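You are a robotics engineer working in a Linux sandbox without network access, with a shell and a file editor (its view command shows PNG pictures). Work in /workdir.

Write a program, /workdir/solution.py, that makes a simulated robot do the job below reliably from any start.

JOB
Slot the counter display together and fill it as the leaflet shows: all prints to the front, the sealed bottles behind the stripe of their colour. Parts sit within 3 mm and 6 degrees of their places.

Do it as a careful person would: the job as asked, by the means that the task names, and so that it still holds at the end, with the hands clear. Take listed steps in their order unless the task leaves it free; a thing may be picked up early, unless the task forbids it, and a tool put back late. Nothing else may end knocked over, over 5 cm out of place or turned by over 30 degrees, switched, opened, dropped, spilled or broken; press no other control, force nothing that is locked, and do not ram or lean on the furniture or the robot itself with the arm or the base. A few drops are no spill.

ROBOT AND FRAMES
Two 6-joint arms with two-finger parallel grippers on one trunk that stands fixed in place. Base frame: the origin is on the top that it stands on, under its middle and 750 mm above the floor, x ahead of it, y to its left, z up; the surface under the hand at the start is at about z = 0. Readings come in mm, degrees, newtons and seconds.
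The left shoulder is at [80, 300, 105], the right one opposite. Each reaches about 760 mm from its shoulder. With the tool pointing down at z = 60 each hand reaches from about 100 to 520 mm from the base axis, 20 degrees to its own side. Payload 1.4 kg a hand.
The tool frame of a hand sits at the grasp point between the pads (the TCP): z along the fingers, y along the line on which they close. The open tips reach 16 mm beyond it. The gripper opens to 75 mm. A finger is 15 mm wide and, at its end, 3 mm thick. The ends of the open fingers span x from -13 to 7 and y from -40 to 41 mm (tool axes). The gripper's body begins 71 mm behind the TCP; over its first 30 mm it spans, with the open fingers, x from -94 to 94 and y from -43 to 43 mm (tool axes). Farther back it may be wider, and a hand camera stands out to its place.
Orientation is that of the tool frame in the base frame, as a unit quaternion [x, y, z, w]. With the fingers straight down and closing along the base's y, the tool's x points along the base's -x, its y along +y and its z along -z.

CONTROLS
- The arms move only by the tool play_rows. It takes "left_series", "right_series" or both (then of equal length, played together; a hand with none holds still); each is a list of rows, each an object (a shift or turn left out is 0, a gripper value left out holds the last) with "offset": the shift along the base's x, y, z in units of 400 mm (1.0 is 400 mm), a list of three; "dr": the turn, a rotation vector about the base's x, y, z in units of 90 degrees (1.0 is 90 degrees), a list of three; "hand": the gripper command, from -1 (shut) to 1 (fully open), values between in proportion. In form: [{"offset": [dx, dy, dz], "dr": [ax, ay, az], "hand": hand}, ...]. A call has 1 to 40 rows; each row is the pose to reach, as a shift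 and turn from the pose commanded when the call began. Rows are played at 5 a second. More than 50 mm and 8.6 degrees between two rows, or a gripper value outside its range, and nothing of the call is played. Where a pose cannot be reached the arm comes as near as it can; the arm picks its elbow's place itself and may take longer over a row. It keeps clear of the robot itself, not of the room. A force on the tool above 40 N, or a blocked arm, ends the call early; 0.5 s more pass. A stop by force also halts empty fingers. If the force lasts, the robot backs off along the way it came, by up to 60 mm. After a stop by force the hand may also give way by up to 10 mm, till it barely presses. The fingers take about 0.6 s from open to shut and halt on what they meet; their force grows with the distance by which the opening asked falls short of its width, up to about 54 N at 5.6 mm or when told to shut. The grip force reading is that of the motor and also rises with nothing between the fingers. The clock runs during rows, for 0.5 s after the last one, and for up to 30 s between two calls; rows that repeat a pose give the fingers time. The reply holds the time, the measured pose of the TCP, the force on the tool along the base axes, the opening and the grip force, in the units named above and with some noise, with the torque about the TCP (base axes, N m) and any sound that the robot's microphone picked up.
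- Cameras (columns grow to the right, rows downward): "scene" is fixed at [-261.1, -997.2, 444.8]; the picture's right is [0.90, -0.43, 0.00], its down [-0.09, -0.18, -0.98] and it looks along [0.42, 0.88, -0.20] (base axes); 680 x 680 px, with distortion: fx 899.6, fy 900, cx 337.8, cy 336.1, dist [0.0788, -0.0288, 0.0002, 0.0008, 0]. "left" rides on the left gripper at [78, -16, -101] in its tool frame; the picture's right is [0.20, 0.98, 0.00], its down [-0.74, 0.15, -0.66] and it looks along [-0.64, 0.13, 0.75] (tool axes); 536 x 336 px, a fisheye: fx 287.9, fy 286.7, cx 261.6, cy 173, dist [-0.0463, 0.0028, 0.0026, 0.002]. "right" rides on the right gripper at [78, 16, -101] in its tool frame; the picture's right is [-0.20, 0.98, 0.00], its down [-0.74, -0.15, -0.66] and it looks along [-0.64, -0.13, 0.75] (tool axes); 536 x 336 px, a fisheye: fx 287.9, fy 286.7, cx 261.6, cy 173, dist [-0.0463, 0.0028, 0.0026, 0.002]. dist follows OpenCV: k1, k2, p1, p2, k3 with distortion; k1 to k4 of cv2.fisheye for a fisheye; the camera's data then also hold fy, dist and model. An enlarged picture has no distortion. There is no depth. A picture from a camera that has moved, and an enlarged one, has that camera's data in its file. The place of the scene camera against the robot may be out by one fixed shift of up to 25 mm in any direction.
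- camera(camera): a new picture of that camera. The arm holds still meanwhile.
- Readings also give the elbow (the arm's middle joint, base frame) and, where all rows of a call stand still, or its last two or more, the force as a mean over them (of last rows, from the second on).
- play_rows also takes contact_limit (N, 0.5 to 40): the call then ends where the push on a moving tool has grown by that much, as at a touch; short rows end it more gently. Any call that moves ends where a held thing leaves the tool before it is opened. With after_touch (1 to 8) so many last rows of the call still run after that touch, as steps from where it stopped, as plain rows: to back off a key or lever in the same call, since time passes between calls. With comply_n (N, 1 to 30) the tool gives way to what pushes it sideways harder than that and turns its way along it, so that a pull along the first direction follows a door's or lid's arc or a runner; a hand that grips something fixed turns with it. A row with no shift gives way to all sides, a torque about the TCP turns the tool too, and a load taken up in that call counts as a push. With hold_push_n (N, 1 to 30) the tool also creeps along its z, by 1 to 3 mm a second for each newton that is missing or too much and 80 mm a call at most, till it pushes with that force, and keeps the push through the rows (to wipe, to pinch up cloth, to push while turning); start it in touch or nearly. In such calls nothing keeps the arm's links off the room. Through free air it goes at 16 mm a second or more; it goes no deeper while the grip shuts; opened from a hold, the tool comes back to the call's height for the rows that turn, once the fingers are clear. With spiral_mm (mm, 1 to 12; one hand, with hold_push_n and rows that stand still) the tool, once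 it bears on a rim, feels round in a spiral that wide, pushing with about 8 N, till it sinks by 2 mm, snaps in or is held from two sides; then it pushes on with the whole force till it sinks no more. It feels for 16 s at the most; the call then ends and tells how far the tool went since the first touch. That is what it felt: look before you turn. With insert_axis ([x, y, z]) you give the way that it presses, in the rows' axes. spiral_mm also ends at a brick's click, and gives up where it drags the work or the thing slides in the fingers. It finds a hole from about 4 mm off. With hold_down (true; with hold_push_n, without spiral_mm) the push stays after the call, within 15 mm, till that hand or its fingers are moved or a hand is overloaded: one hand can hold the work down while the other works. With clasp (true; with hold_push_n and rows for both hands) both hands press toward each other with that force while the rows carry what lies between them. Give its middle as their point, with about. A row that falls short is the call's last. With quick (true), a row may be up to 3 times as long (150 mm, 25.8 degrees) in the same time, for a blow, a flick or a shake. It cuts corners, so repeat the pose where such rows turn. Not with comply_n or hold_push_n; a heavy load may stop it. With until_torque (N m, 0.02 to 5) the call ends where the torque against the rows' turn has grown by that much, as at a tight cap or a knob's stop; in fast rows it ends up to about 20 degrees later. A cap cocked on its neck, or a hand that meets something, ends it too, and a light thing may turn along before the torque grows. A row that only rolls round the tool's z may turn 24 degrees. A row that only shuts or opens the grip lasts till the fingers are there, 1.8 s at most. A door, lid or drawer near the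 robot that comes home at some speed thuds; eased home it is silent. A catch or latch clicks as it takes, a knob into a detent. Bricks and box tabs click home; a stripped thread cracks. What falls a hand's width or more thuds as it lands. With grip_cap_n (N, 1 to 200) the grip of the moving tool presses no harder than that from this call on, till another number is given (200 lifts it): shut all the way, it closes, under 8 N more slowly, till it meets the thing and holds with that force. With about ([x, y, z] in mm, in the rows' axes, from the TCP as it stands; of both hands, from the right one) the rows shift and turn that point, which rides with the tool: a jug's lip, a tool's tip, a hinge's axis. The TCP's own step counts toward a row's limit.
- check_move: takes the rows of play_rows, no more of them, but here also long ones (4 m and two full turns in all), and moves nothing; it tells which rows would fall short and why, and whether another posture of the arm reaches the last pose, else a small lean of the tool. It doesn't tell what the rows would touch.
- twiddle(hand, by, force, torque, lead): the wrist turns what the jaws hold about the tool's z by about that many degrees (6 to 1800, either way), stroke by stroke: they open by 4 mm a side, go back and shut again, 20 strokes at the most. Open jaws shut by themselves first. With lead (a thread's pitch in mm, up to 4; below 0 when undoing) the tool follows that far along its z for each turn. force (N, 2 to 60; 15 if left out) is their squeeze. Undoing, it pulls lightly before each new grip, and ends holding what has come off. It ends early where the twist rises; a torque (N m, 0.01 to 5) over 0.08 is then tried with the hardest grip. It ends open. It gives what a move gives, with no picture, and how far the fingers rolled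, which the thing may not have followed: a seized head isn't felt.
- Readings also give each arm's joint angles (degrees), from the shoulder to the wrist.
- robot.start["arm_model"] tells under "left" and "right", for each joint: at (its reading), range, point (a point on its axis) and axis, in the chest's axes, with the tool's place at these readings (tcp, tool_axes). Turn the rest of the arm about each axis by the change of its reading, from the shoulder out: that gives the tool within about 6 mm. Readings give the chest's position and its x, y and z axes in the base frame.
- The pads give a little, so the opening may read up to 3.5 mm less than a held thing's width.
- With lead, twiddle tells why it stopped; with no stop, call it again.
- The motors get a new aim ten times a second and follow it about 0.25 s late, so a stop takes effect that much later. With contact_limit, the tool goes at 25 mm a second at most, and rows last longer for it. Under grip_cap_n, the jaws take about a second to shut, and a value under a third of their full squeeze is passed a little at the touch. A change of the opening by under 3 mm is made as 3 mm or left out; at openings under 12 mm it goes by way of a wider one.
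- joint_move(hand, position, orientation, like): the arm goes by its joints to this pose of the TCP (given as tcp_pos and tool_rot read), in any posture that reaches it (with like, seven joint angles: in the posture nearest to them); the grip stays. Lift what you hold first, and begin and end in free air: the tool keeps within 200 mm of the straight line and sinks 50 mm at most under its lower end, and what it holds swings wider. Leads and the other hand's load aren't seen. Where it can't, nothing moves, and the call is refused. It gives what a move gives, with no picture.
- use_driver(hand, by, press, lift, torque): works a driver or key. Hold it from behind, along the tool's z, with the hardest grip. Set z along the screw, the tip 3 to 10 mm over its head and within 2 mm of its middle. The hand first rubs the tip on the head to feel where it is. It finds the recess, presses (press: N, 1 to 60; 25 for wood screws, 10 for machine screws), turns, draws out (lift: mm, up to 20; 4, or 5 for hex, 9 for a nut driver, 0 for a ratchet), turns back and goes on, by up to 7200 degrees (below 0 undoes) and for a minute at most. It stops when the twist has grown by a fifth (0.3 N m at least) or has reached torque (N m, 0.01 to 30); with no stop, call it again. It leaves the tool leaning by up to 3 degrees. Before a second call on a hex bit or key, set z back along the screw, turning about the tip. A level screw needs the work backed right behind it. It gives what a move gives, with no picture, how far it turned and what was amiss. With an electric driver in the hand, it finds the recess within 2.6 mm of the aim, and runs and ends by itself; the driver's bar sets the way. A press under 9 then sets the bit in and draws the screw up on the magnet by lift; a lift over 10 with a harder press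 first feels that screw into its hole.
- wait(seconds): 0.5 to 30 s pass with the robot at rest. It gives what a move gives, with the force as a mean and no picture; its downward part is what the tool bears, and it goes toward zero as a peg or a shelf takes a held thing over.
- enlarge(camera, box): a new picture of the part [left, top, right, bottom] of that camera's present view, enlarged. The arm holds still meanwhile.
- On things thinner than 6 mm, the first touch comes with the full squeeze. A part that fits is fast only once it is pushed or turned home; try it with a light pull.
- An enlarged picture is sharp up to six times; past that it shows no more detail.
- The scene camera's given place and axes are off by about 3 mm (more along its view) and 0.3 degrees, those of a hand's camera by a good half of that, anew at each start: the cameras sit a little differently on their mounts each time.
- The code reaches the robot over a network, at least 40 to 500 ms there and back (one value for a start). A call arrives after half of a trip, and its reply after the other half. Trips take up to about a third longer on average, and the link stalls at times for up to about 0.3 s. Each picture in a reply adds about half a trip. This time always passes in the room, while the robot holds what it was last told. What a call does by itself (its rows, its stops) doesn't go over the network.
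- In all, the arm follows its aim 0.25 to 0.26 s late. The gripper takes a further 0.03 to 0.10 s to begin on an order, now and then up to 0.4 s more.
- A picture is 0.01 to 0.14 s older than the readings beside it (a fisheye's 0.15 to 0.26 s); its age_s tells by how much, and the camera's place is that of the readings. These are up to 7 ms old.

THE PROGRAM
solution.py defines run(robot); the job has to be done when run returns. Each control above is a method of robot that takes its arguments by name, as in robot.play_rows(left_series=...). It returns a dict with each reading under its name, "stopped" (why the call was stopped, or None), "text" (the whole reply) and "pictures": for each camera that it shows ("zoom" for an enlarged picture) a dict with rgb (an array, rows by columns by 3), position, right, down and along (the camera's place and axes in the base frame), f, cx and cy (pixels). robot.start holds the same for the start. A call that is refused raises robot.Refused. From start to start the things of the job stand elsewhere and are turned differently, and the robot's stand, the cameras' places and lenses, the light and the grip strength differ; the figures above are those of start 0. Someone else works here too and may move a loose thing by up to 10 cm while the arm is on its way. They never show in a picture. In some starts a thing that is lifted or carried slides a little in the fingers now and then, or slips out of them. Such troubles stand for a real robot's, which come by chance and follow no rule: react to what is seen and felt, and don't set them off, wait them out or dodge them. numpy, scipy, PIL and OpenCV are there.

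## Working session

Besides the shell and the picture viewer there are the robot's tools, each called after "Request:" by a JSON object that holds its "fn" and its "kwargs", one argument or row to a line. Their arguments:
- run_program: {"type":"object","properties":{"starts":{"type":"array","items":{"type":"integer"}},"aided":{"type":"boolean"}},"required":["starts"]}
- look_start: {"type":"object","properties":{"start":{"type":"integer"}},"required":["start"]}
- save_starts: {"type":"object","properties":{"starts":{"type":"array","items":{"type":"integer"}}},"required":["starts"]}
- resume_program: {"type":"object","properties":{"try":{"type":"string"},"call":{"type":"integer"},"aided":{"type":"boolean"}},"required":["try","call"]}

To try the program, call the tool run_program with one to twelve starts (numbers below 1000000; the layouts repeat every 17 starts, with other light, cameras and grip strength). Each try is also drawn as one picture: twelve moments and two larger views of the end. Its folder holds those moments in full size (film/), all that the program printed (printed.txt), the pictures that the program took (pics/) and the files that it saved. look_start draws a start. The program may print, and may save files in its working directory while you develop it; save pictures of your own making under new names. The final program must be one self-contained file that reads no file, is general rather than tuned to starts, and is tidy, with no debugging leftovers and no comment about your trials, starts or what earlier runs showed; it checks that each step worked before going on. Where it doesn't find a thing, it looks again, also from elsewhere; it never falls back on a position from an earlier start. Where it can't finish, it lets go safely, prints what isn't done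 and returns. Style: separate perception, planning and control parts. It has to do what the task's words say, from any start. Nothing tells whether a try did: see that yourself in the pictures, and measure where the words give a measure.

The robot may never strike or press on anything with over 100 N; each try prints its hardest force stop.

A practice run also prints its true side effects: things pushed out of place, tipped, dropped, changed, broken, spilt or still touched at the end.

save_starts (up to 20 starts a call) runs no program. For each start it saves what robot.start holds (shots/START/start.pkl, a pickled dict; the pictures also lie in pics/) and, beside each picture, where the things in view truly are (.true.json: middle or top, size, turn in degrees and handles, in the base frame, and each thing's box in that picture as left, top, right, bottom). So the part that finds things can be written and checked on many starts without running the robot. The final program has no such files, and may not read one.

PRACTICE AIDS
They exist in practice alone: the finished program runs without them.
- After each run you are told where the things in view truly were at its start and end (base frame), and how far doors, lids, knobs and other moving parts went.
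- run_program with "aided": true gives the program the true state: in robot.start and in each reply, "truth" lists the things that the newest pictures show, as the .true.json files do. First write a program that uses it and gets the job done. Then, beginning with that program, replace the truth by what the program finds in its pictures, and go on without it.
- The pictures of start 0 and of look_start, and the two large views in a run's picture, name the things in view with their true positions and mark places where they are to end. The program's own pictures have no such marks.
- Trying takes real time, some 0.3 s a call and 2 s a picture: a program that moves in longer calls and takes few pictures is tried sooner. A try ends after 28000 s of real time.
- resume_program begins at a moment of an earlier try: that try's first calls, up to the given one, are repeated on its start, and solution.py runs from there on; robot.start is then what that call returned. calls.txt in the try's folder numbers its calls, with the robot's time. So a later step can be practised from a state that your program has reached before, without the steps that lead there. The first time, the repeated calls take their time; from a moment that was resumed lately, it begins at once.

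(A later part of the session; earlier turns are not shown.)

```bash
cd /workdir && cat src/7_arm.py src/6b_plans.py dev/hooks.py
```

```text
# ======================================================================================
# Control
# ======================================================================================

class Trouble(Exception):
    """A step could not be done."""


class Arm:
    """One arm with its gripper and camera. All poses given to it and read from it are true ones."""

    FRICTION = np.array([0.25, 0.4, 0.5, 0.38, 0.28, 0.3])     # degrees by which a joint stops short of its aim
    BACKLASH = np.array([0.15, 0, 0, 0, 0, 0.07])              # degrees by which a link trails its motor

    def __init__(self, robot, side):
        self.robot, self.side = robot, side
        self.kinematics = Kinematics(robot.start, side)
        self.lens = View(robot.start["pictures"][side])
        self.camera, self.fingers = Thing("camera", None), Thing("gripper", None)
        self.aim = self.read_pose(robot.start)                   # the pose last commanded, as it would be read
        self.mount = inverse(self.aim) @ self.lens.read_pose
        self.angles = self.wanted = np.array(robot.start[side + "_joint angles"])[JOINTS]
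        self.sag = np.zeros(6)                                   # by how much each joint's aim has to lead at rest
        self.tip = np.eye(4)                                     # the point of the tool or its load that leads
        self.take(robot.start)

    @property
    def tool(self):
        return self.fingers.pose

    def read_pose(self, reply):
        return pose(Rotation.from_quat(reply[self.side + "_tool_rot"]).as_matrix(), reply[self.side + "_tcp_pos"])

    def take(self, reply):
        """Takes in the readings of a reply."""
        motors, read = np.array(reply[self.side + "_joint angles"])[JOINTS], self.read_pose(reply)
        tool, slope = self.kinematics.jacobian(motors)
        self.motors = motors + np.linalg.solve(slope.T @ slope + 4 * np.eye(6), slope.T @ difference(read, tool))
        self.angles = np.clip(self.angles, self.motors - self.BACKLASH, self.motors + self.BACKLASH)
        self.opening = reply[self.side + "_opening"]
        self.fingers.shape = gripper_shape(self.opening)
        self.locate(read @ self.mount)

    def locate(self, read_camera):
        kinematics = self.kinematics
        self.read_camera = kinematics.forward(self.angles) @ inverse(kinematics.forward(self.motors)) @ read_camera
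        self.camera.offset = kinematics.true_camera(self.angles, self.read_camera)
        self.fingers.offset = kinematics.true_tool(self.angles, self.read_camera @ inverse(self.mount))

    def look(self, points=None):
        """A picture: the whole view, or an enlarged part of it that holds the given points."""
        if points is None:
            picture = self.robot.camera(camera=self.side)["pictures"][self.side]
        else:
            size = np.array([self.lens.width, self.lens.height])
            pixels = np.clip(self.lens.project(apply(inverse(self.camera.pose), points)), 0, size)
            side = int(np.clip(np.ptp(pixels, axis=0).max() + 24, 100, size.min()))
            corner = np.clip((pixels.min(axis=0) + pixels.max(axis=0) - side) / 2, 0, size - side).astype(int)
            picture = self.robot.enlarge(camera=self.side, box=np.r_[corner, corner + side].tolist())["pictures"]["zoom"]
        view = View(picture)
        self.locate(view.read_pose)
        view.pose, view.fingers = self.camera.pose, copy(self.fingers)
        return view

    def play(self, aims, opening=None, **options):
        """Commands the poses, one a row. Returns whether they were played to the end."""
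        for first in range(0, len(aims), 40):
            part = aims[first:first + 40]
            rows = [{"offset": list(six[:3] / 400), "dr": list(six[3:] / 90)}
                    for six in (difference(aim, self.aim) for aim in part)]
            if opening is not None:
                rows[0]["hand"] = float(np.clip(opening / 37.5 - 1, -1, 1))
            reply = self.robot.play_rows(**{self.side + "_series": rows}, **options)
            self.take(reply)
            self.aim = self.read_pose(reply) if reply["stopped"] else part[-1]
            if reply["stopped"]:
                return False
            if any("out of reach" in key for key in reply):
                self.aim = self.read_pose(reply)
                self.take(self.robot.joint_move(hand=self.side, position=reply[self.side + "_tcp_pos"],
                                                orientation=reply[self.side + "_tool_rot"]))
                return False
        return True

    def move(self, *goals, step=35.0, opening=None, **options):
        """Goes through the goals along straight lines, by about step a row, each joint led against its friction."""
        kinematics = self.kinematics
        aims, last, angles, lead = [self.aim], self.tool @ self.tip, self.angles, np.zeros(6)
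        for goal in goals:
            six = difference(goal @ self.tip, last)
            count = int(np.ceil(max(np.linalg.norm(six[:3]) / step, np.linalg.norm(six[3:]) / 6.5, 0.01)))
            for k in range(1, count + 1):
                between = moved(last, six * k / count) @ inverse(self.tip)
                before, angles = angles, kinematics.solve(between, angles, self.tip)
                lead = np.clip(lead + (angles - before) / 0.2, -1, 1)
                aim = kinematics.forward(angles + self.sag + lead * (self.FRICTION + self.BACKLASH))
                aims += rows_between(aims[-1], aim)
            last = goal @ self.tip
        self.wanted, self.angles = angles, angles - lead
        return self.play(aims[1:] + aims[-1:], opening, **options)

    def correct(self, goal, within=0.7, tries=1):
        """Moves again while the tool is off the goal that it was sent to, and learns the sag from the miss."""
        for _ in range(tries):
            six = difference(self.kinematics.true_forward(self.wanted) @ self.tip, self.tool @ self.tip)
            if max(np.linalg.norm(six[:3]), 1.5 * np.linalg.norm(six[3:])) < within:
                return
            self.learn()
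            self.move(goal)

    def learn(self):
        miss = self.wanted - self.angles
        self.sag = np.clip(self.sag + 0.6 * np.clip(miss, -0.8, 0.8), -1, 1)

    def grip(self, opening, **options):
        return self.play([self.aim] * 2, opening, **options)


def rows_between(start, end):
    """Poses from start to end, no farther apart than a row may go."""
    six = difference(end, start)
    count = int(np.ceil(max(np.linalg.norm(six[:3]) / 48, np.linalg.norm(six[3:]) / 8.3, 0.01)))
    return [moved(start, six * k / count) for k in range(1, count + 1)]


SAFE_HEIGHT = 170.0      # the open fingers pass over the bottles at this height

# Where the hands look from, given from the base (left hand) and from the rack (right hand).
LEFT_STATIONS = [tool_pose((35, -110, 150), -90, 15), tool_pose((5, -50, 150), -80),
                 tool_pose((35, -10, 170), 0, 25), tool_pose((5, 55, 145))]
RIGHT_STATIONS = [tool_pose((-40, -110, 175), 60, 10), tool_pose((-70, -50, 165), 20, 10),
                  tool_pose((-20, -60, 150), 90, 15), tool_pose((60, -120, 170), 90, 40)]

# How a board goes in: the tool's pose on it, the places (from its seat) that it passes on its way down,
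# the heights at which it has to enter a slot, and its play once it is in.
Plan = namedtuple("Plan", "grasp way gates play tilt", defaults=[0.0])
SIDE_PLAN = Plan(tool_pose((-4, 0, 58), 0, 20), [shift(z=52)], [40], (0.4, 0.4, 0.3, 0.8, 0.3, 0.4))
SHORT_PLAN = Plan(tool_pose((-26, 0, 44), 0, 15), [shift(z=62)], [50, 25, 8], (0.4, 0.4, 0.3, 1.5, 0.5, 0.4))
PLANS = {
    "left side board": SIDE_PLAN,
    "right side board": SIDE_PLAN,
    "long divider": Plan(tool_pose((-5, 0, 43), 0, 10), [flat_pose(0, 0, 20, 85), flat_pose(0, 0, 20, 16)], [8],
                         (0.4, 0.4, 0.3, 4, 0.3, 0.3)),
    "left short divider": SHORT_PLAN,
    "right short divider": SHORT_PLAN,
    "front board": Plan(tool_pose((-8, 0, 45), 0, 12), [shift(0, -4, 62), shift(0, -4, 46)], [40],
                        (0.4, 0.4, 0.3, 0.8, 0.3, 0.4)),
}
FRAME = list(PLANS)
PLANS["sign"] = Plan(tool_pose((40, 0, 160), 180, 70), [shift(0, 14, 62), shift(0, 4, 47)], [40],
                     (0.4, 0.4, 0.3, 1, 0.3, 0.4))
PLANS["price ticket"] = Plan(tool_pose((0, 0, 37)), [shift(0, -4, 20)], [8], (1, 0.4, 0.3, 4, 0.3, 0.5), 4.5)
BOTTLE_PLAN = Plan(None, [], [72, 42], None)
SIGN_STATION = tool_pose((75, 135, 150), -95, 35)
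BOTTLE_STATIONS = [tool_pose((40, 120, 175), 10, 10), tool_pose((80, 110, 170), 80, 10), tool_pose((-63, 120, 185), 50, 5)]
BOTTLE_GRIP = BOTTLE_HEIGHT - 6      # the height on a bottle at which it is taken
CARRY_HEIGHT = 158.0                 # a bottle's foot passes over the others at this height


def on_table(thing, z=0.0):
    return flat_pose(*thing.pose[:2, 3], yaw_of(thing.pose), z)


def raised(tool):
    return shift(z=max(SAFE_HEIGHT - tool[2, 3], 0)) @ tool


def bottle_grasp(kinematics, bottle, seat):
    """The tool's pose on a bottle with which the arm best reaches both it and, with its print in front, its seat."""
    def cost(heading, lean, flip):
        grasp = tool_pose((0, 0, BOTTLE_GRIP), heading, lean)
        stands = flat_pose(*bottle.pose[:2, 3], yaw_of(bottle.pose) + flip, bottle.pose[2, 3])
        goals = (shift(z=12) @ stands @ grasp, shift(z=60) @ seat @ grasp)
        misses = [np.linalg.norm(difference(kinematics.reached(goal, kinematics.rest), goal)) for goal in goals]
        return sum(misses) + abs(heading) / 40 + lean / 30

    options = [(heading, lean, flip) for heading in (-40, -20, 0, 20, 40) for lean in (8, 18) for flip in (0, 180)
               if abs(wrap(yaw_of(bottle.pose) + flip + heading - bearing(kinematics, bottle.pose))) < 105]
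    heading, lean, flip = min(options, key=lambda option: cost(*option))
    return tool_pose((0, 0, BOTTLE_GRIP), heading, lean), flip


def bearing(kinematics, place):
    """The heading from an arm's shoulder to a place."""
    x, y = place[:2, 3] - kinematics.points[0, :2]
    return np.degrees(np.arctan2(y, x))


# ---------------- development hooks (not part of the final program) ----------------
import pickle, traceback, time as _time, base64, os
np.set_printoptions(precision=1, suppress=True, linewidth=200)
LOG = []
RESUME = globals().get('RESUME'); STOP = globals().get('STOP')
class Recorder:
    def __init__(s, robot, first=0):
        s._r = robot; s.start = robot.start; s.Refused = robot.Refused; s.n = first; s.last = robot.start
        LOG.append(('start', s.n, {}, s._strip(robot.start)))
    def _strip(s, r):
        r = dict(r); r['pictures'] = {k: {a: b for a, b in v.items() if a != 'rgb'} for k, v in r.get('pictures', {}).items()}; return r
    def __getattr__(s, name):
        def call(**kw):
            s.n += 1
            r = getattr(s._r, name)(**kw)
            for p in r.get('pictures', {}).values(): p['call'] = s.n
            LOG.append((name, s.n, kw, s._strip(r)))
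            if 'time_s' in r: s.last = r
            if r.get('stopped'): say('  STOPPED', s.n, r['stopped'], r['text'][:200])
            for k in r:
                if 'reach' in k or 'sound' in k or 'slip' in k: say('  NOTE', s.n, k, r[k])
            return r
        return call
_out = open('trace.txt', 'w')
def say(*a):
    print(*a, file=_out); _out.flush()
_view_init = View.__init__
def _vi(s, picture):
    _view_init(s, picture); s.call = picture.get('call', 0)
View.__init__ = _vi
def _state(t):
    return dict(name=t.name, pose=t.pose, home=t.home, offset=t.offset, play=t.play, carrier=None if t.carrier is None else t.carrier.name,
                opening=2 * (np.abs(t.shape.solids[1].corners[:, 1]).max() - 27.5) if t.name == 'gripper' else None)
_fit = fit
def _ab(n): return ''.join(w[0] for w in n.split()) if ' ' in n else n
def fit(view, things, others, reaches):
    before = [_state(t) for t in things]
    q = _fit(view, things, others, reaches)
    LOG.append(('fit', view.call, dict(camera=view.pose, before=before, after=[_state(t) for t in things], others=[_state(t) for t in others], reaches=reaches), {t.name: v for t, v in q.items()}))
    say('  fit', view.call, things[0].name, six_of(things[0].pose), ' '.join('%s %.2f' % (_ab(t.name), v) for t, v in q.items()))
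    return q
def _wrap(cls, name, after):
    f = getattr(cls, name, None)
    if f is None: return
    def g(self, *a, **k):
        r = f(self, *a, **k); after(self, r, *a, **k); return r
    setattr(cls, name, g)
def _watched(job, r, arm, part, *a, **k):
    P = job.place_of(part); holder = job.right if part.carrier is job.right.camera else job.left
    say('    at', (apply(P, part.foot) - part.foot).ravel(), 'rot', six_of(P)[3:], 'hand', six_of(inverse(part.pose) @ holder.tool @ pose(np.diag([-1., 1, -1]))), 'F', np.array(ROBOT.last[holder.side + '_contact_force']))
_wrap(Job, 'watch', _watched)
_wrap(Arm, 'move', lambda arm, r, *g, **k: say('  move', ROBOT.n, arm.side[0], arm.tool[:3, 3].round(), 'miss', difference(arm.tool, g[-1]), 'dq', (arm.angles - arm.wanted).round(1), 'sag', arm.sag))
_wrap(Arm, 'grip', lambda arm, r, *g, **k: say('  grip', ROBOT.n, arm.side[0], arm.opening, np.array(ROBOT.last[arm.side + '_contact_force'])))
_wrap(Job, 'calibrate', lambda job, r, arm, *g, **k: say('  calibrated', arm.kinematics.errors, six_of(job.base.pose), six_of(job.rack.pose)))
_wrap(Scene, 'note_bottles', lambda sc, r, *a: say('  bottles', [(b.kind, b.pose[:2, 3].round().tolist()) for b in sc.bottles if b.carrier is None]))
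_read_print = read_print
def read_print(view, bottle, others):
    r = _read_print(view, bottle, others); say('    print %.1f doubt %.2f yaw %.1f' % (*r, yaw_of(bottle.pose) + r[0])); return r
_spot = spot_bottles
def spot_bottles(*a):
    r = _spot(*a); say('    spots', ' '.join('%s%.2f(%d,%d)' % (k[0], s, x, y) for s, k, x, y in r[:9])); return r
def _things(job):
    return [job.base, job.rack, job.left.camera, job.right.camera] + job.scene.parts()
def _save(job, k):
    T = _things(job)
    d = dict(white=job.scene.white, step=k, call=ROBOT.n, start=START, bottles=[b.kind for b in job.scene.bottles],
             things=[(None if t.carrier is None else T.index(t.carrier), {a: b for a, b in vars(t).items() if a not in ('shape', 'carrier')}) for t in T],
             arms=[dict({a: b for a, b in vars(arm).items() if isinstance(b, (np.ndarray, float, list))}, errors=arm.kinematics.errors) for arm in (job.left, job.right)],
             job={a: b for a, b in vars(job).items() if isinstance(b, (np.ndarray, float, int))})
    pickle.dump(d, open('ck%d.pkl' % k, 'wb'))
def _load(job, d, reply):
    job.scene.bottles[:] = [Bottle(c) for c in d['bottles']]
    T = _things(job)
    for t, (c, v) in zip(T, d['things']):
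        vars(t).update({a: b for a, b in v.items() if a in ('home', 'offset', 'play') or t in job.scene.bottles}); t.carrier = None if c is None else T[c]
    for arm, v in zip((job.left, job.right), d['arms']):
        v = dict(v); v.setdefault('tip', np.eye(4)); arm.kinematics.set_errors(v.pop('errors')); vars(arm).update(v); arm.take(reply)
    vars(job).update(d['job']); job.scene.white = d.get('white', np.array([160., 165, 160]))
_steps = Job.steps
def _dev_steps(job):
    steps = _steps(job); first = 0
    if RESUME:
        _load(job, CK, NOW); first = CK['step'] + 1
    def wrapped(k, name, step):
        def f():
            say('STEP', k, name, 'call', ROBOT.n, 't', ROBOT.last['time_s'])
            try: step()
            except Exception: say(traceback.format_exc()); raise
            _save(job, k)
        return f
    return [(name, wrapped(k, name, step)) for k, (name, step) in enumerate(steps)][first:STOP]
Job.steps = _dev_steps
_run = run
def run(robot):
    global ROBOT, START, CK, NOW
    ROBOT = Recorder(robot); NOW = START = robot.start
    if RESUME:
        CK = pickle.loads(base64.b64decode(RESUME)); START = CK['start']; ROBOT.start = dict(START, pictures={k: dict(v, rgb=v['rgb'] if v['rgb'] is not None else np.zeros(v['size'], np.uint8)) for k, v in START['pictures'].items()}); ROBOT.n = CK['call']
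    START = dict(START, pictures={k: dict(v, rgb=None, size=v['rgb'].shape if v['rgb'] is not None else v['size']) for k, v in START['pictures'].items() if k != 'scene'})
    try: _run(ROBOT)
    except Exception: print(traceback.format_exc()[-600:])
    say('END call', ROBOT.n, 't', ROBOT.last['time_s'], 'cpu', _time.process_time())
    pickle.dump(LOG, open('log.pkl', 'wb'))
```

```bash
cd /workdir && cat src/1_geom.py src/2_things.py src/3_view.py
```

```text
"""Slots the counter display together and fills it, following its leaflet.

The file has four parts: geometry and the shapes of the things, perception, planning, and control.
Lengths are in mm and angles in degrees. A pose is a 4 x 4 matrix.
"""
from collections import namedtuple
from copy import copy
from functools import partial

import cv2
import numpy as np
from scipy.optimize import least_squares
from scipy.spatial import ConvexHull
from scipy.spatial.transform import Rotation

# ======================================================================================
# Geometry
# ======================================================================================

X, Y, Z = np.eye(3)


def pose(rotation=None, position=(0, 0, 0)):
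    matrix = np.eye(4)
    if rotation is not None:
        matrix[:3, :3] = rotation
    matrix[:3, 3] = position
    return matrix


def shift(x=0.0, y=0.0, z=0.0):
    return pose(None, (x, y, z))


def turn(vector):
    """Rotation matrix of a rotation vector in degrees."""
    return cv2.Rodrigues(np.radians(np.asarray(vector, float)))[0]


def turn_vector(rotation):
    return np.degrees(Rotation.from_matrix(rotation).as_rotvec())


def flat_pose(x, y, yaw, z=0.0):
    return pose(turn(Z * yaw), (x, y, z))


def yaw_of(matrix):
    return np.degrees(np.arctan2(matrix[1, 0], matrix[0, 0]))


def inverse(matrix):
    return pose(matrix[:3, :3].T, -matrix[:3, :3].T @ matrix[:3, 3])


def apply(matrix, points):
    return np.asarray(points, float) @ matrix[:3, :3].T + matrix[:3, 3]


def small_pose(six):
    return pose(turn(six[3:]), six[:3])


def six_of(matrix):
    return np.r_[matrix[:3, 3], turn_vector(matrix[:3, :3])]


def difference(goal, now):
    """Shift and turn, along the outer frame's axes, that lead from one pose to another."""
    return np.r_[goal[:3, 3] - now[:3, 3], turn_vector(goal[:3, :3] @ now[:3, :3].T)]


def moved(matrix, six):
    return pose(turn(six[3:]) @ matrix[:3, :3], matrix[:3, 3] + six[:3])


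def unit(vectors):
    vectors = np.asarray(vectors, float)
    return vectors / np.maximum(np.linalg.norm(vectors, axis=-1, keepdims=True), 1e-9)


def wrap(angle, period=360.0):
    return (angle + period / 2) % period - period / 2


def tool_pose(position, yaw=0.0, lean=0.0):
    """Fingers down, then leaned so that they point toward the heading yaw."""
    return pose(turn(Z * yaw) @ turn(-Y * lean) @ np.diag([-1.0, 1.0, -1.0]), position)


class Solid:
    """A convex solid with rounded edges: its face planes, and its edges with the faces that meet there."""

    def __init__(self, corners, colour, radius=0.0):
        self.corners = np.asarray(corners, float)
        self.colour, self.radius = colour, radius
        planes = ConvexHull(self.corners).equations
        self.planes = planes[np.sort(np.unique(planes.round(4) + 0.0, axis=0, return_index=True)[1])]
        on_plane = np.abs(self.corners @ self.planes[:, :3].T + self.planes[:, 3]) < 1e-4
        self.edges = []
        for i in range(len(self.planes)):
            for j in range(i):
                ends = self.corners[on_plane[:, i] & on_plane[:, j]]
                if len(ends) == 2:
                    self.edges.append((ends[0], ends[1], self.planes[i, :3], self.planes[j, :3]))


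def box(xs, ys, zs, colour, radius=0.0):
    return Solid([(x, y, z) for x in xs for y in ys for z in zs], colour, radius)


class Shape:
    """A rigid group of solids, with points spread along their edges."""

    def __init__(self, solids, spacing=3.0):
        self.solids = solids
        faces = max(len(solid.planes) for solid in solids)
        self.planes = np.array([np.resize(solid.planes, (faces, 4)) for solid in solids], np.float32)
        self.colours = np.array([solid.colour for solid in solids], float)
        self.corners = np.vstack([solid.corners for solid in solids])
        self.middle = (self.corners.min(axis=0) + self.corners.max(axis=0)) / 2
        self.extent = np.linalg.norm(self.corners - self.middle, axis=1).max()
        rows = []
        for index, solid in enumerate(solids):
            for start, end, normal_a, normal_b in solid.edges:
                length = np.linalg.norm(end - start)
                margin = min(solid.radius + 0.7, 0.4 * length)
                count = max(2, round((length - 2 * margin) / spacing))
                for along in np.linspace(margin, length - margin, count):
                    tangent = (end - start) / length
                    rows.append(np.r_[start + along * tangent, tangent, normal_a, normal_b, solid.radius, index])
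        rows = np.array(rows)
        self.points, self.tangents = rows[:, 0:3], rows[:, 3:6]
        self.normals_a, self.normals_b = rows[:, 6:9], rows[:, 9:12]
        self.radii, self.owners = rows[:, 12], rows[:, 13].astype(int)

    def cast(self, origin, directions):
        """For each ray: the distance to the first solid met (inf if none), that solid, and the face's normal."""
        normals = self.planes[..., :3]
        height = normals @ origin.astype(np.float32) + self.planes[..., 3]
        slope = (directions.astype(np.float32) @ normals.reshape(-1, 3).T).reshape(-1, *height.shape)
        slope[np.abs(slope) < 1e-7] = 1e-7
        reach = -height / slope
        entries = np.where(slope < 0, reach, -np.inf)
        entry, leave = entries.max(axis=2), np.where(slope > 0, reach, np.inf).min(axis=2)
        entry = np.where((entry < leave) & (entry > 0), entry, np.inf)
        solid = entry.argmin(axis=1)
        rays = np.arange(len(directions))
        return entry[rays, solid], solid, normals[solid, entries[rays, solid].argmax(axis=1)]

    def outline(self, eye):
        """The edge points that face the eye, moved onto the rounding; with the side on which each looks outward."""
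        sight = unit(eye - self.points)
        facing_a, facing_b = np.sum(sight * self.normals_a, 1), np.sum(sight * self.normals_b, 1)
        middle = self.normals_a + self.normals_b
        axis = self.points - middle * (self.radii / (1 + np.sum(self.normals_a * self.normals_b, 1)))[:, None]
        across = unit(np.cross(self.tangents, sight))
        across *= np.where(np.sum(across * middle, 1) < 0, -1, 1)[:, None]
        crease = np.minimum(facing_a, facing_b) > 0.03
        points = axis + self.radii[:, None] * np.where(crease[:, None], unit(middle), across)
        return points, across, crease, np.maximum(facing_a, facing_b) > 0.03



# ======================================================================================
# The things of the job
# ======================================================================================

TABLE, WHITE, PLATE, GRIPPER = (60, 38, 20), (190, 195, 190), (40, 45, 52), (35, 35, 38)
KRAFT, TEAL, RACK, RAIL = (135, 110, 75), (20, 85, 90), (115, 85, 62), (75, 55, 38)
YELLOW, GREEN, PINK, PAPER = (170, 145, 20), (35, 115, 70), (140, 70, 115), (170, 172, 175)
LIQUID = (123, 113, 65)
BOTTLE_COLOURS = {"lemon": ((145, 121, 35), (116, 106, 77)),      # the label's bands, and the sprayer
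                  "mint": ((66, 138, 95), (81, 115, 104)),
                  "rose": ((128, 72, 100), (112, 84, 104))}
PRINTS = {"lemon": "06711110864443056433457036322363085333840",    # the word's ink, 0 to 9, every 3 degrees round the label
          "mint": "00000039443445802830853335701149211000000",
          "rose": "00001852247304632236402643453067333310000"}

FLOOR, TILE_TOP, POST_TOP = 12.0, 20.0, 52.0     # heights on the display's base
PITCH = 45.0                                     # from one bottle's cell to the next
RACK_FLOOR = 8.0
BOTTLE_HEIGHT, LABEL_RADIUS, COVER_WIDTH = 120.5, 19.7, 19.5


class Thing:
    """A rigid thing that is carried by another, by a hand's camera, or (carrier None) by the room.

    home is where it is expected on its carrier, play how far it may be from there (three shifts and three
    turns along its own axes), and offset where it was last seen.
    """

    def __init__(self, name, shape):
        self.name, self.shape = name, shape
        self.put(None, np.eye(4), (4, 4, 4, 1, 1, 1))

    def put(self, carrier, home, play):
        self.carrier, self.home, self.offset, self.play = carrier, home, home, np.array(play, float)

    @property
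    def pose(self):
        return self.offset if self.carrier is None else self.carrier.pose @ self.offset


class Board(Thing):
    """A board of the kit. Its x runs along it, its y through it and its z up from the middle of its foot."""

    def __init__(self, name, solids, slot, seat, sag=0.0):
        super().__init__(name, Shape(solids, 2.0))
        self.length, self.thickness, self.height = np.ptp(self.shape.corners, axis=0)
        self.foot = np.array([-X, X]) * self.length / 2
        self.in_rack = pose(turn(Y * sag) @ turn(Z * -90), (slot_x(slot), 0, RACK_FLOOR))
        self.seat = flat_pose(*seat, FLOOR)


class Round(Shape):
    """A bottle's shape about its z, with the rings and flanks at which its colour changes."""

    def __init__(self, band, cap):
        def drum(profile, colour):
            angles = np.radians(np.arange(0, 360, 36))
            return Solid([(r * np.cos(a), r * np.sin(a), z) for r, z in profile for a in angles], colour)

        def tint(colour):
            return np.subtract(colour, np.mean(colour))

        super().__init__([drum(((21, 0), (21, 62)), LIQUID), drum(((21, 62), (12, 74)), LIQUID),
                          drum(((12.5, 74), (11, BOTTLE_HEIGHT)), cap)], 50.0)
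        to_liquid = tint(LIQUID) - tint(band)
        self.rings = [(LABEL_RADIUS, 21.5, (3, 65), -to_liquid, 0.4), (LABEL_RADIUS, 24.7, (3, 65), -tint(band), 1),
                      (LABEL_RADIUS, 43.9, (3, 65), tint(band), 1), (LABEL_RADIUS, 53.5, (3, 65), to_liquid, 0.6),
                      (9.2, 75.7, (5, 65), tint(cap) - tint(LIQUID), 0.4), (6.55, 115.9, (95, 175), -tint(cap), 1)]
        self.flanks = [(LABEL_RADIUS, (45, 53), -tint(band), 0.6), (LABEL_RADIUS, (26, 43), -np.array(PAPER), 0.4),
                       (10.7, (80, 92), -tint(cap), 0.5), (6.9, (102, 115), -tint(cap), 0.8)]


class Bottle(Thing):
    """A sealed bottle. Its z runs up from the middle of its foot, and its prints face along its x, both ways."""

    def __init__(self, kind):
        super().__init__(kind + " bottle", Round(*BOTTLE_COLOURS[kind]))
        self.kind, self.seat = kind, None
        self.foot = np.array([-X, X]) * LABEL_RADIUS


def slot_x(slot):
    return -119.0 + 34.0 * slot


def base_shape():
    solids = [box((-82, 62), (-85, 85), (0, FLOOR), PLATE, 2.0)]
    for x in (-PITCH / 2, PITCH / 2):
        for y in (-PITCH, 0, PITCH):
            solids.append(box((x - 20.55, x + 20.55), (y - 20.55, y + 20.55), (FLOOR, TILE_TOP), WHITE, 1.1))
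    pillars = (((37.45, 43.1), (60, 65.6)), ((42.4, 53.5), (64.85, 76.05)),
               ((37.45, 42.4), (70.45, 76.05)), ((47.95, 53.5), (60, 64.85)))
    for a in (-1, 1):
        for b in (-1, 1):
            solids += [box(a * np.array(xs), b * np.array(ys), (FLOOR, POST_TOP), WHITE, 1.0) for xs, ys in pillars]
        solids.append(box((-71 + 1.4 * a, -71 + 7.6 * a), (-31, 31), (FLOOR, TILE_TOP), WHITE, 1.0))
        solids.append(box((-74, -68), (26 * a, 32 * a), (FLOOR, TILE_TOP), WHITE, 1.0))
    return Shape(solids, 2.5)


def rack_shape():
    solids = [box((-135.3, 135.3), (-72.1, 72.1), (0, RACK_FLOOR), RACK, 1.3)]
    for slot, thickness in enumerate((2, 3, 3, 3, 4, 4, 4, 4)):
        for a in (-1, 1):
            xs = slot_x(slot) + a * (thickness / 2 + np.array([0.3, 6.6]))
            solids.append(box(xs, (-34.8, 34.8), (RACK_FLOOR, 19.5 if slot < 4 else 26), RAIL, 1.3))
    return Shape(solids, 4.0)


def kit():
    """The boards by their names, each with its slot in the rack and its seat (x, y, yaw) on the base."""
    def sheet(outline, thickness, colour):
        return Solid([(x, y, z) for x, z in outline for y in (-thickness / 2, thickness / 2)], colour)

    def plain(xs, zs, thickness, colour):
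        return sheet([(x, z) for x in xs for z in zs], thickness, colour)

    def label(xs, zs, colour):
        return box(xs, (-2.05, -1.9), zs, colour)

    side = [sheet([(-42, 0), (42, 0), (42, 85), (-42, 52.3)], 4, TEAL)]
    short = [plain((-43, 43), (25, 50), 3, KRAFT)] + [plain((1.9 * a, 43 * a), (0, 25), 3, KRAFT) for a in (-1, 1)]
    long = [plain((-65.5, 65.5), (0, 25), 3, KRAFT),
            sheet([(a * x, z) for a in (-1, 1) for x, z in ((20.6, 25), (20.6, 47.6), (18.2, 50))], 3, KRAFT)]
    for a in (-1, 1):
        wing = ((24.4, 25), (24.4, 47.6), (26.8, 50), (65.5, 50), (65.5, 25))
        long.append(sheet([(a * x, z) for x, z in wing], 3, KRAFT))
    front = [plain((-64.5, 64.5), (0, 52), 4, TEAL)]
    front += [label((x, x + 39.4), (8.6, 48.7), colour) for x, colour in ((-59.1, YELLOW), (-19.7, GREEN), (19.7, PINK))]
    sign = [plain((-64.5, 64.5), (0, 185), 4, TEAL),
            label((-58.7, 58.7), (141.3, 182.3), PAPER), label((-58.7, 58.7), (134, 141.3), YELLOW)]
    boards = [Board("left side board", side, 5, (0, 68, 0)),
              Board("right side board", side, 6, (0, -68, 0)),
              Board("long divider", long, 3, (0, 0, -90)),
              Board("left short divider", short, 2, (0, PITCH / 2, 0), -3),
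              Board("right short divider", short, 1, (0, -PITCH / 2, 0), -3),
              Board("front board", front, 4, (-45.5, 0, -90)),
              Board("sign", sign, 7, (45.5, 0, -90), 2),
              Board("price ticket", [plain((-25, 25), (0, 32), 2, YELLOW)], 0, (-71, 0, -90), 2)]
    return {board.name: board for board in boards}


def gripper_shape(opening, margin=2.5):
    """Fingers and body in the tool's frame, a little larger than they are."""
    solids = [box((-94, 32), (-45, 45), (-101, -66), GRIPPER)]
    for a in (-1, 1):
        inner = max(opening / 2 - margin, 0)
        tip = [(x, a * y, 16 + margin) for x in (-8 - margin, 7.5 + margin) for y in (inner, opening / 2 + 3 + margin)]
        root = [(x, a * y, -68) for x in (-90, 14 + margin) for y in (inner, opening / 2 + 25 + margin)]
        solids.append(Solid(tip + root, GRIPPER))
    return Shape(solids, 8.0)

# ======================================================================================
# Perception
# ======================================================================================

class View:
    """One picture with its lens. Points are given in the camera's frame: right, down, along."""

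    def __init__(self, picture):
        self.rgb = np.asarray(picture["rgb"], np.float32)
        self.height, self.width = self.rgb.shape[:2]
        self.focal = np.array([picture["f"], picture.get("fy", picture["f"])], float)
        self.centre = np.array([picture["cx"], picture["cy"]], float)
        self.model = picture.get("model") if "dist" in picture else None
        self.dist = np.asarray(picture.get("dist", ()), float)
        axes = np.column_stack([picture["right"], picture["down"], picture["along"]])
        self.read_pose = pose(Rotation.from_matrix(axes).as_matrix(), picture["position"])
        self.pose = self.read_pose
        self.smooth = cv2.GaussianBlur(self.rgb, (0, 0), 0.7)

    def project(self, points):
        x, y, z = np.moveaxis(np.asarray(points, float), -1, 0)
        if self.model == "fisheye":
            radius = np.maximum(np.hypot(x, y), 1e-9)
            angle = np.arctan2(radius, z)
            bent = np.minimum(angle, 1.3) ** 2
            scale = angle * (1 + bent * np.polyval(self.dist[::-1], bent)) / radius
            x, y = x * scale, y * scale
        else:
            z = np.maximum(z, 1e-3)
            x, y = x / z, y / z
            if self.model is not None:
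                k1, k2, p1, p2, k3 = self.dist
                r2 = np.minimum(x * x + y * y, 2.0)
                scale = 1 + r2 * (k1 + r2 * (k2 + r2 * k3))
                x, y = (x * scale + 2 * p1 * x * y + p2 * (r2 + 2 * x * x),
                        y * scale + p1 * (r2 + 2 * y * y) + 2 * p2 * x * y)
        return np.stack([x, y], -1) * self.focal + self.centre

    def shows(self, points):
        pixels = self.project(points)
        return (points[..., 2] > 20) & np.all((pixels >= 3) & (pixels <= (self.width - 4, self.height - 4)), axis=-1)

    def sample(self, pixels, image=None):
        """Colours at an array (rows, columns, 2) of pixel places."""
        pixels = np.clip(pixels, -10, 5000).astype(np.float32)
        return cv2.remap(self.smooth if image is None else image, pixels[..., 0], pixels[..., 1],
                         cv2.INTER_LINEAR, borderMode=cv2.BORDER_REPLICATE)

    def find_steps(self, pixels, normals, colours, either_way, reach):
        """Along each normal: where, near the pixel, the picture gains most of the colour; and how much."""
        if len(pixels) == 0:
            return np.zeros(0), np.zeros(0)
        offsets = np.arange(-np.ceil(reach) - 1, np.ceil(reach) + 1.1, 0.5)
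        line = pixels[:, None] + offsets[None, :, None] * normals[:, None]
        along = (normals[:, ::-1] * (-1, 1))[:, None]
        profile = sum(self.sample(line + k * along) for k in (-1.2, 0.0, 1.2)) / 3
        rise = np.einsum("nsc,nc->ns", profile[:, 2:] - profile[:, :-2], colours)
        rise = np.where(either_way[:, None], np.abs(rise), rise)
        before, top, after, offsets = rise[:, :-2], rise[:, 1:-1], rise[:, 2:], offsets[2:-2]
        peaks = np.where((top >= before) & (top > after), top, 0)
        best = np.arange(len(pixels)), np.argmax(peaks * np.exp(-0.7 * (offsets / reach) ** 2), axis=1)
        bend = np.maximum(2 * top[best] - before[best] - after[best], 1e-6)
        return offsets[best[1]] + np.clip(0.25 * (after[best] - before[best]) / bend, -0.25, 0.25), peaks[best]
```

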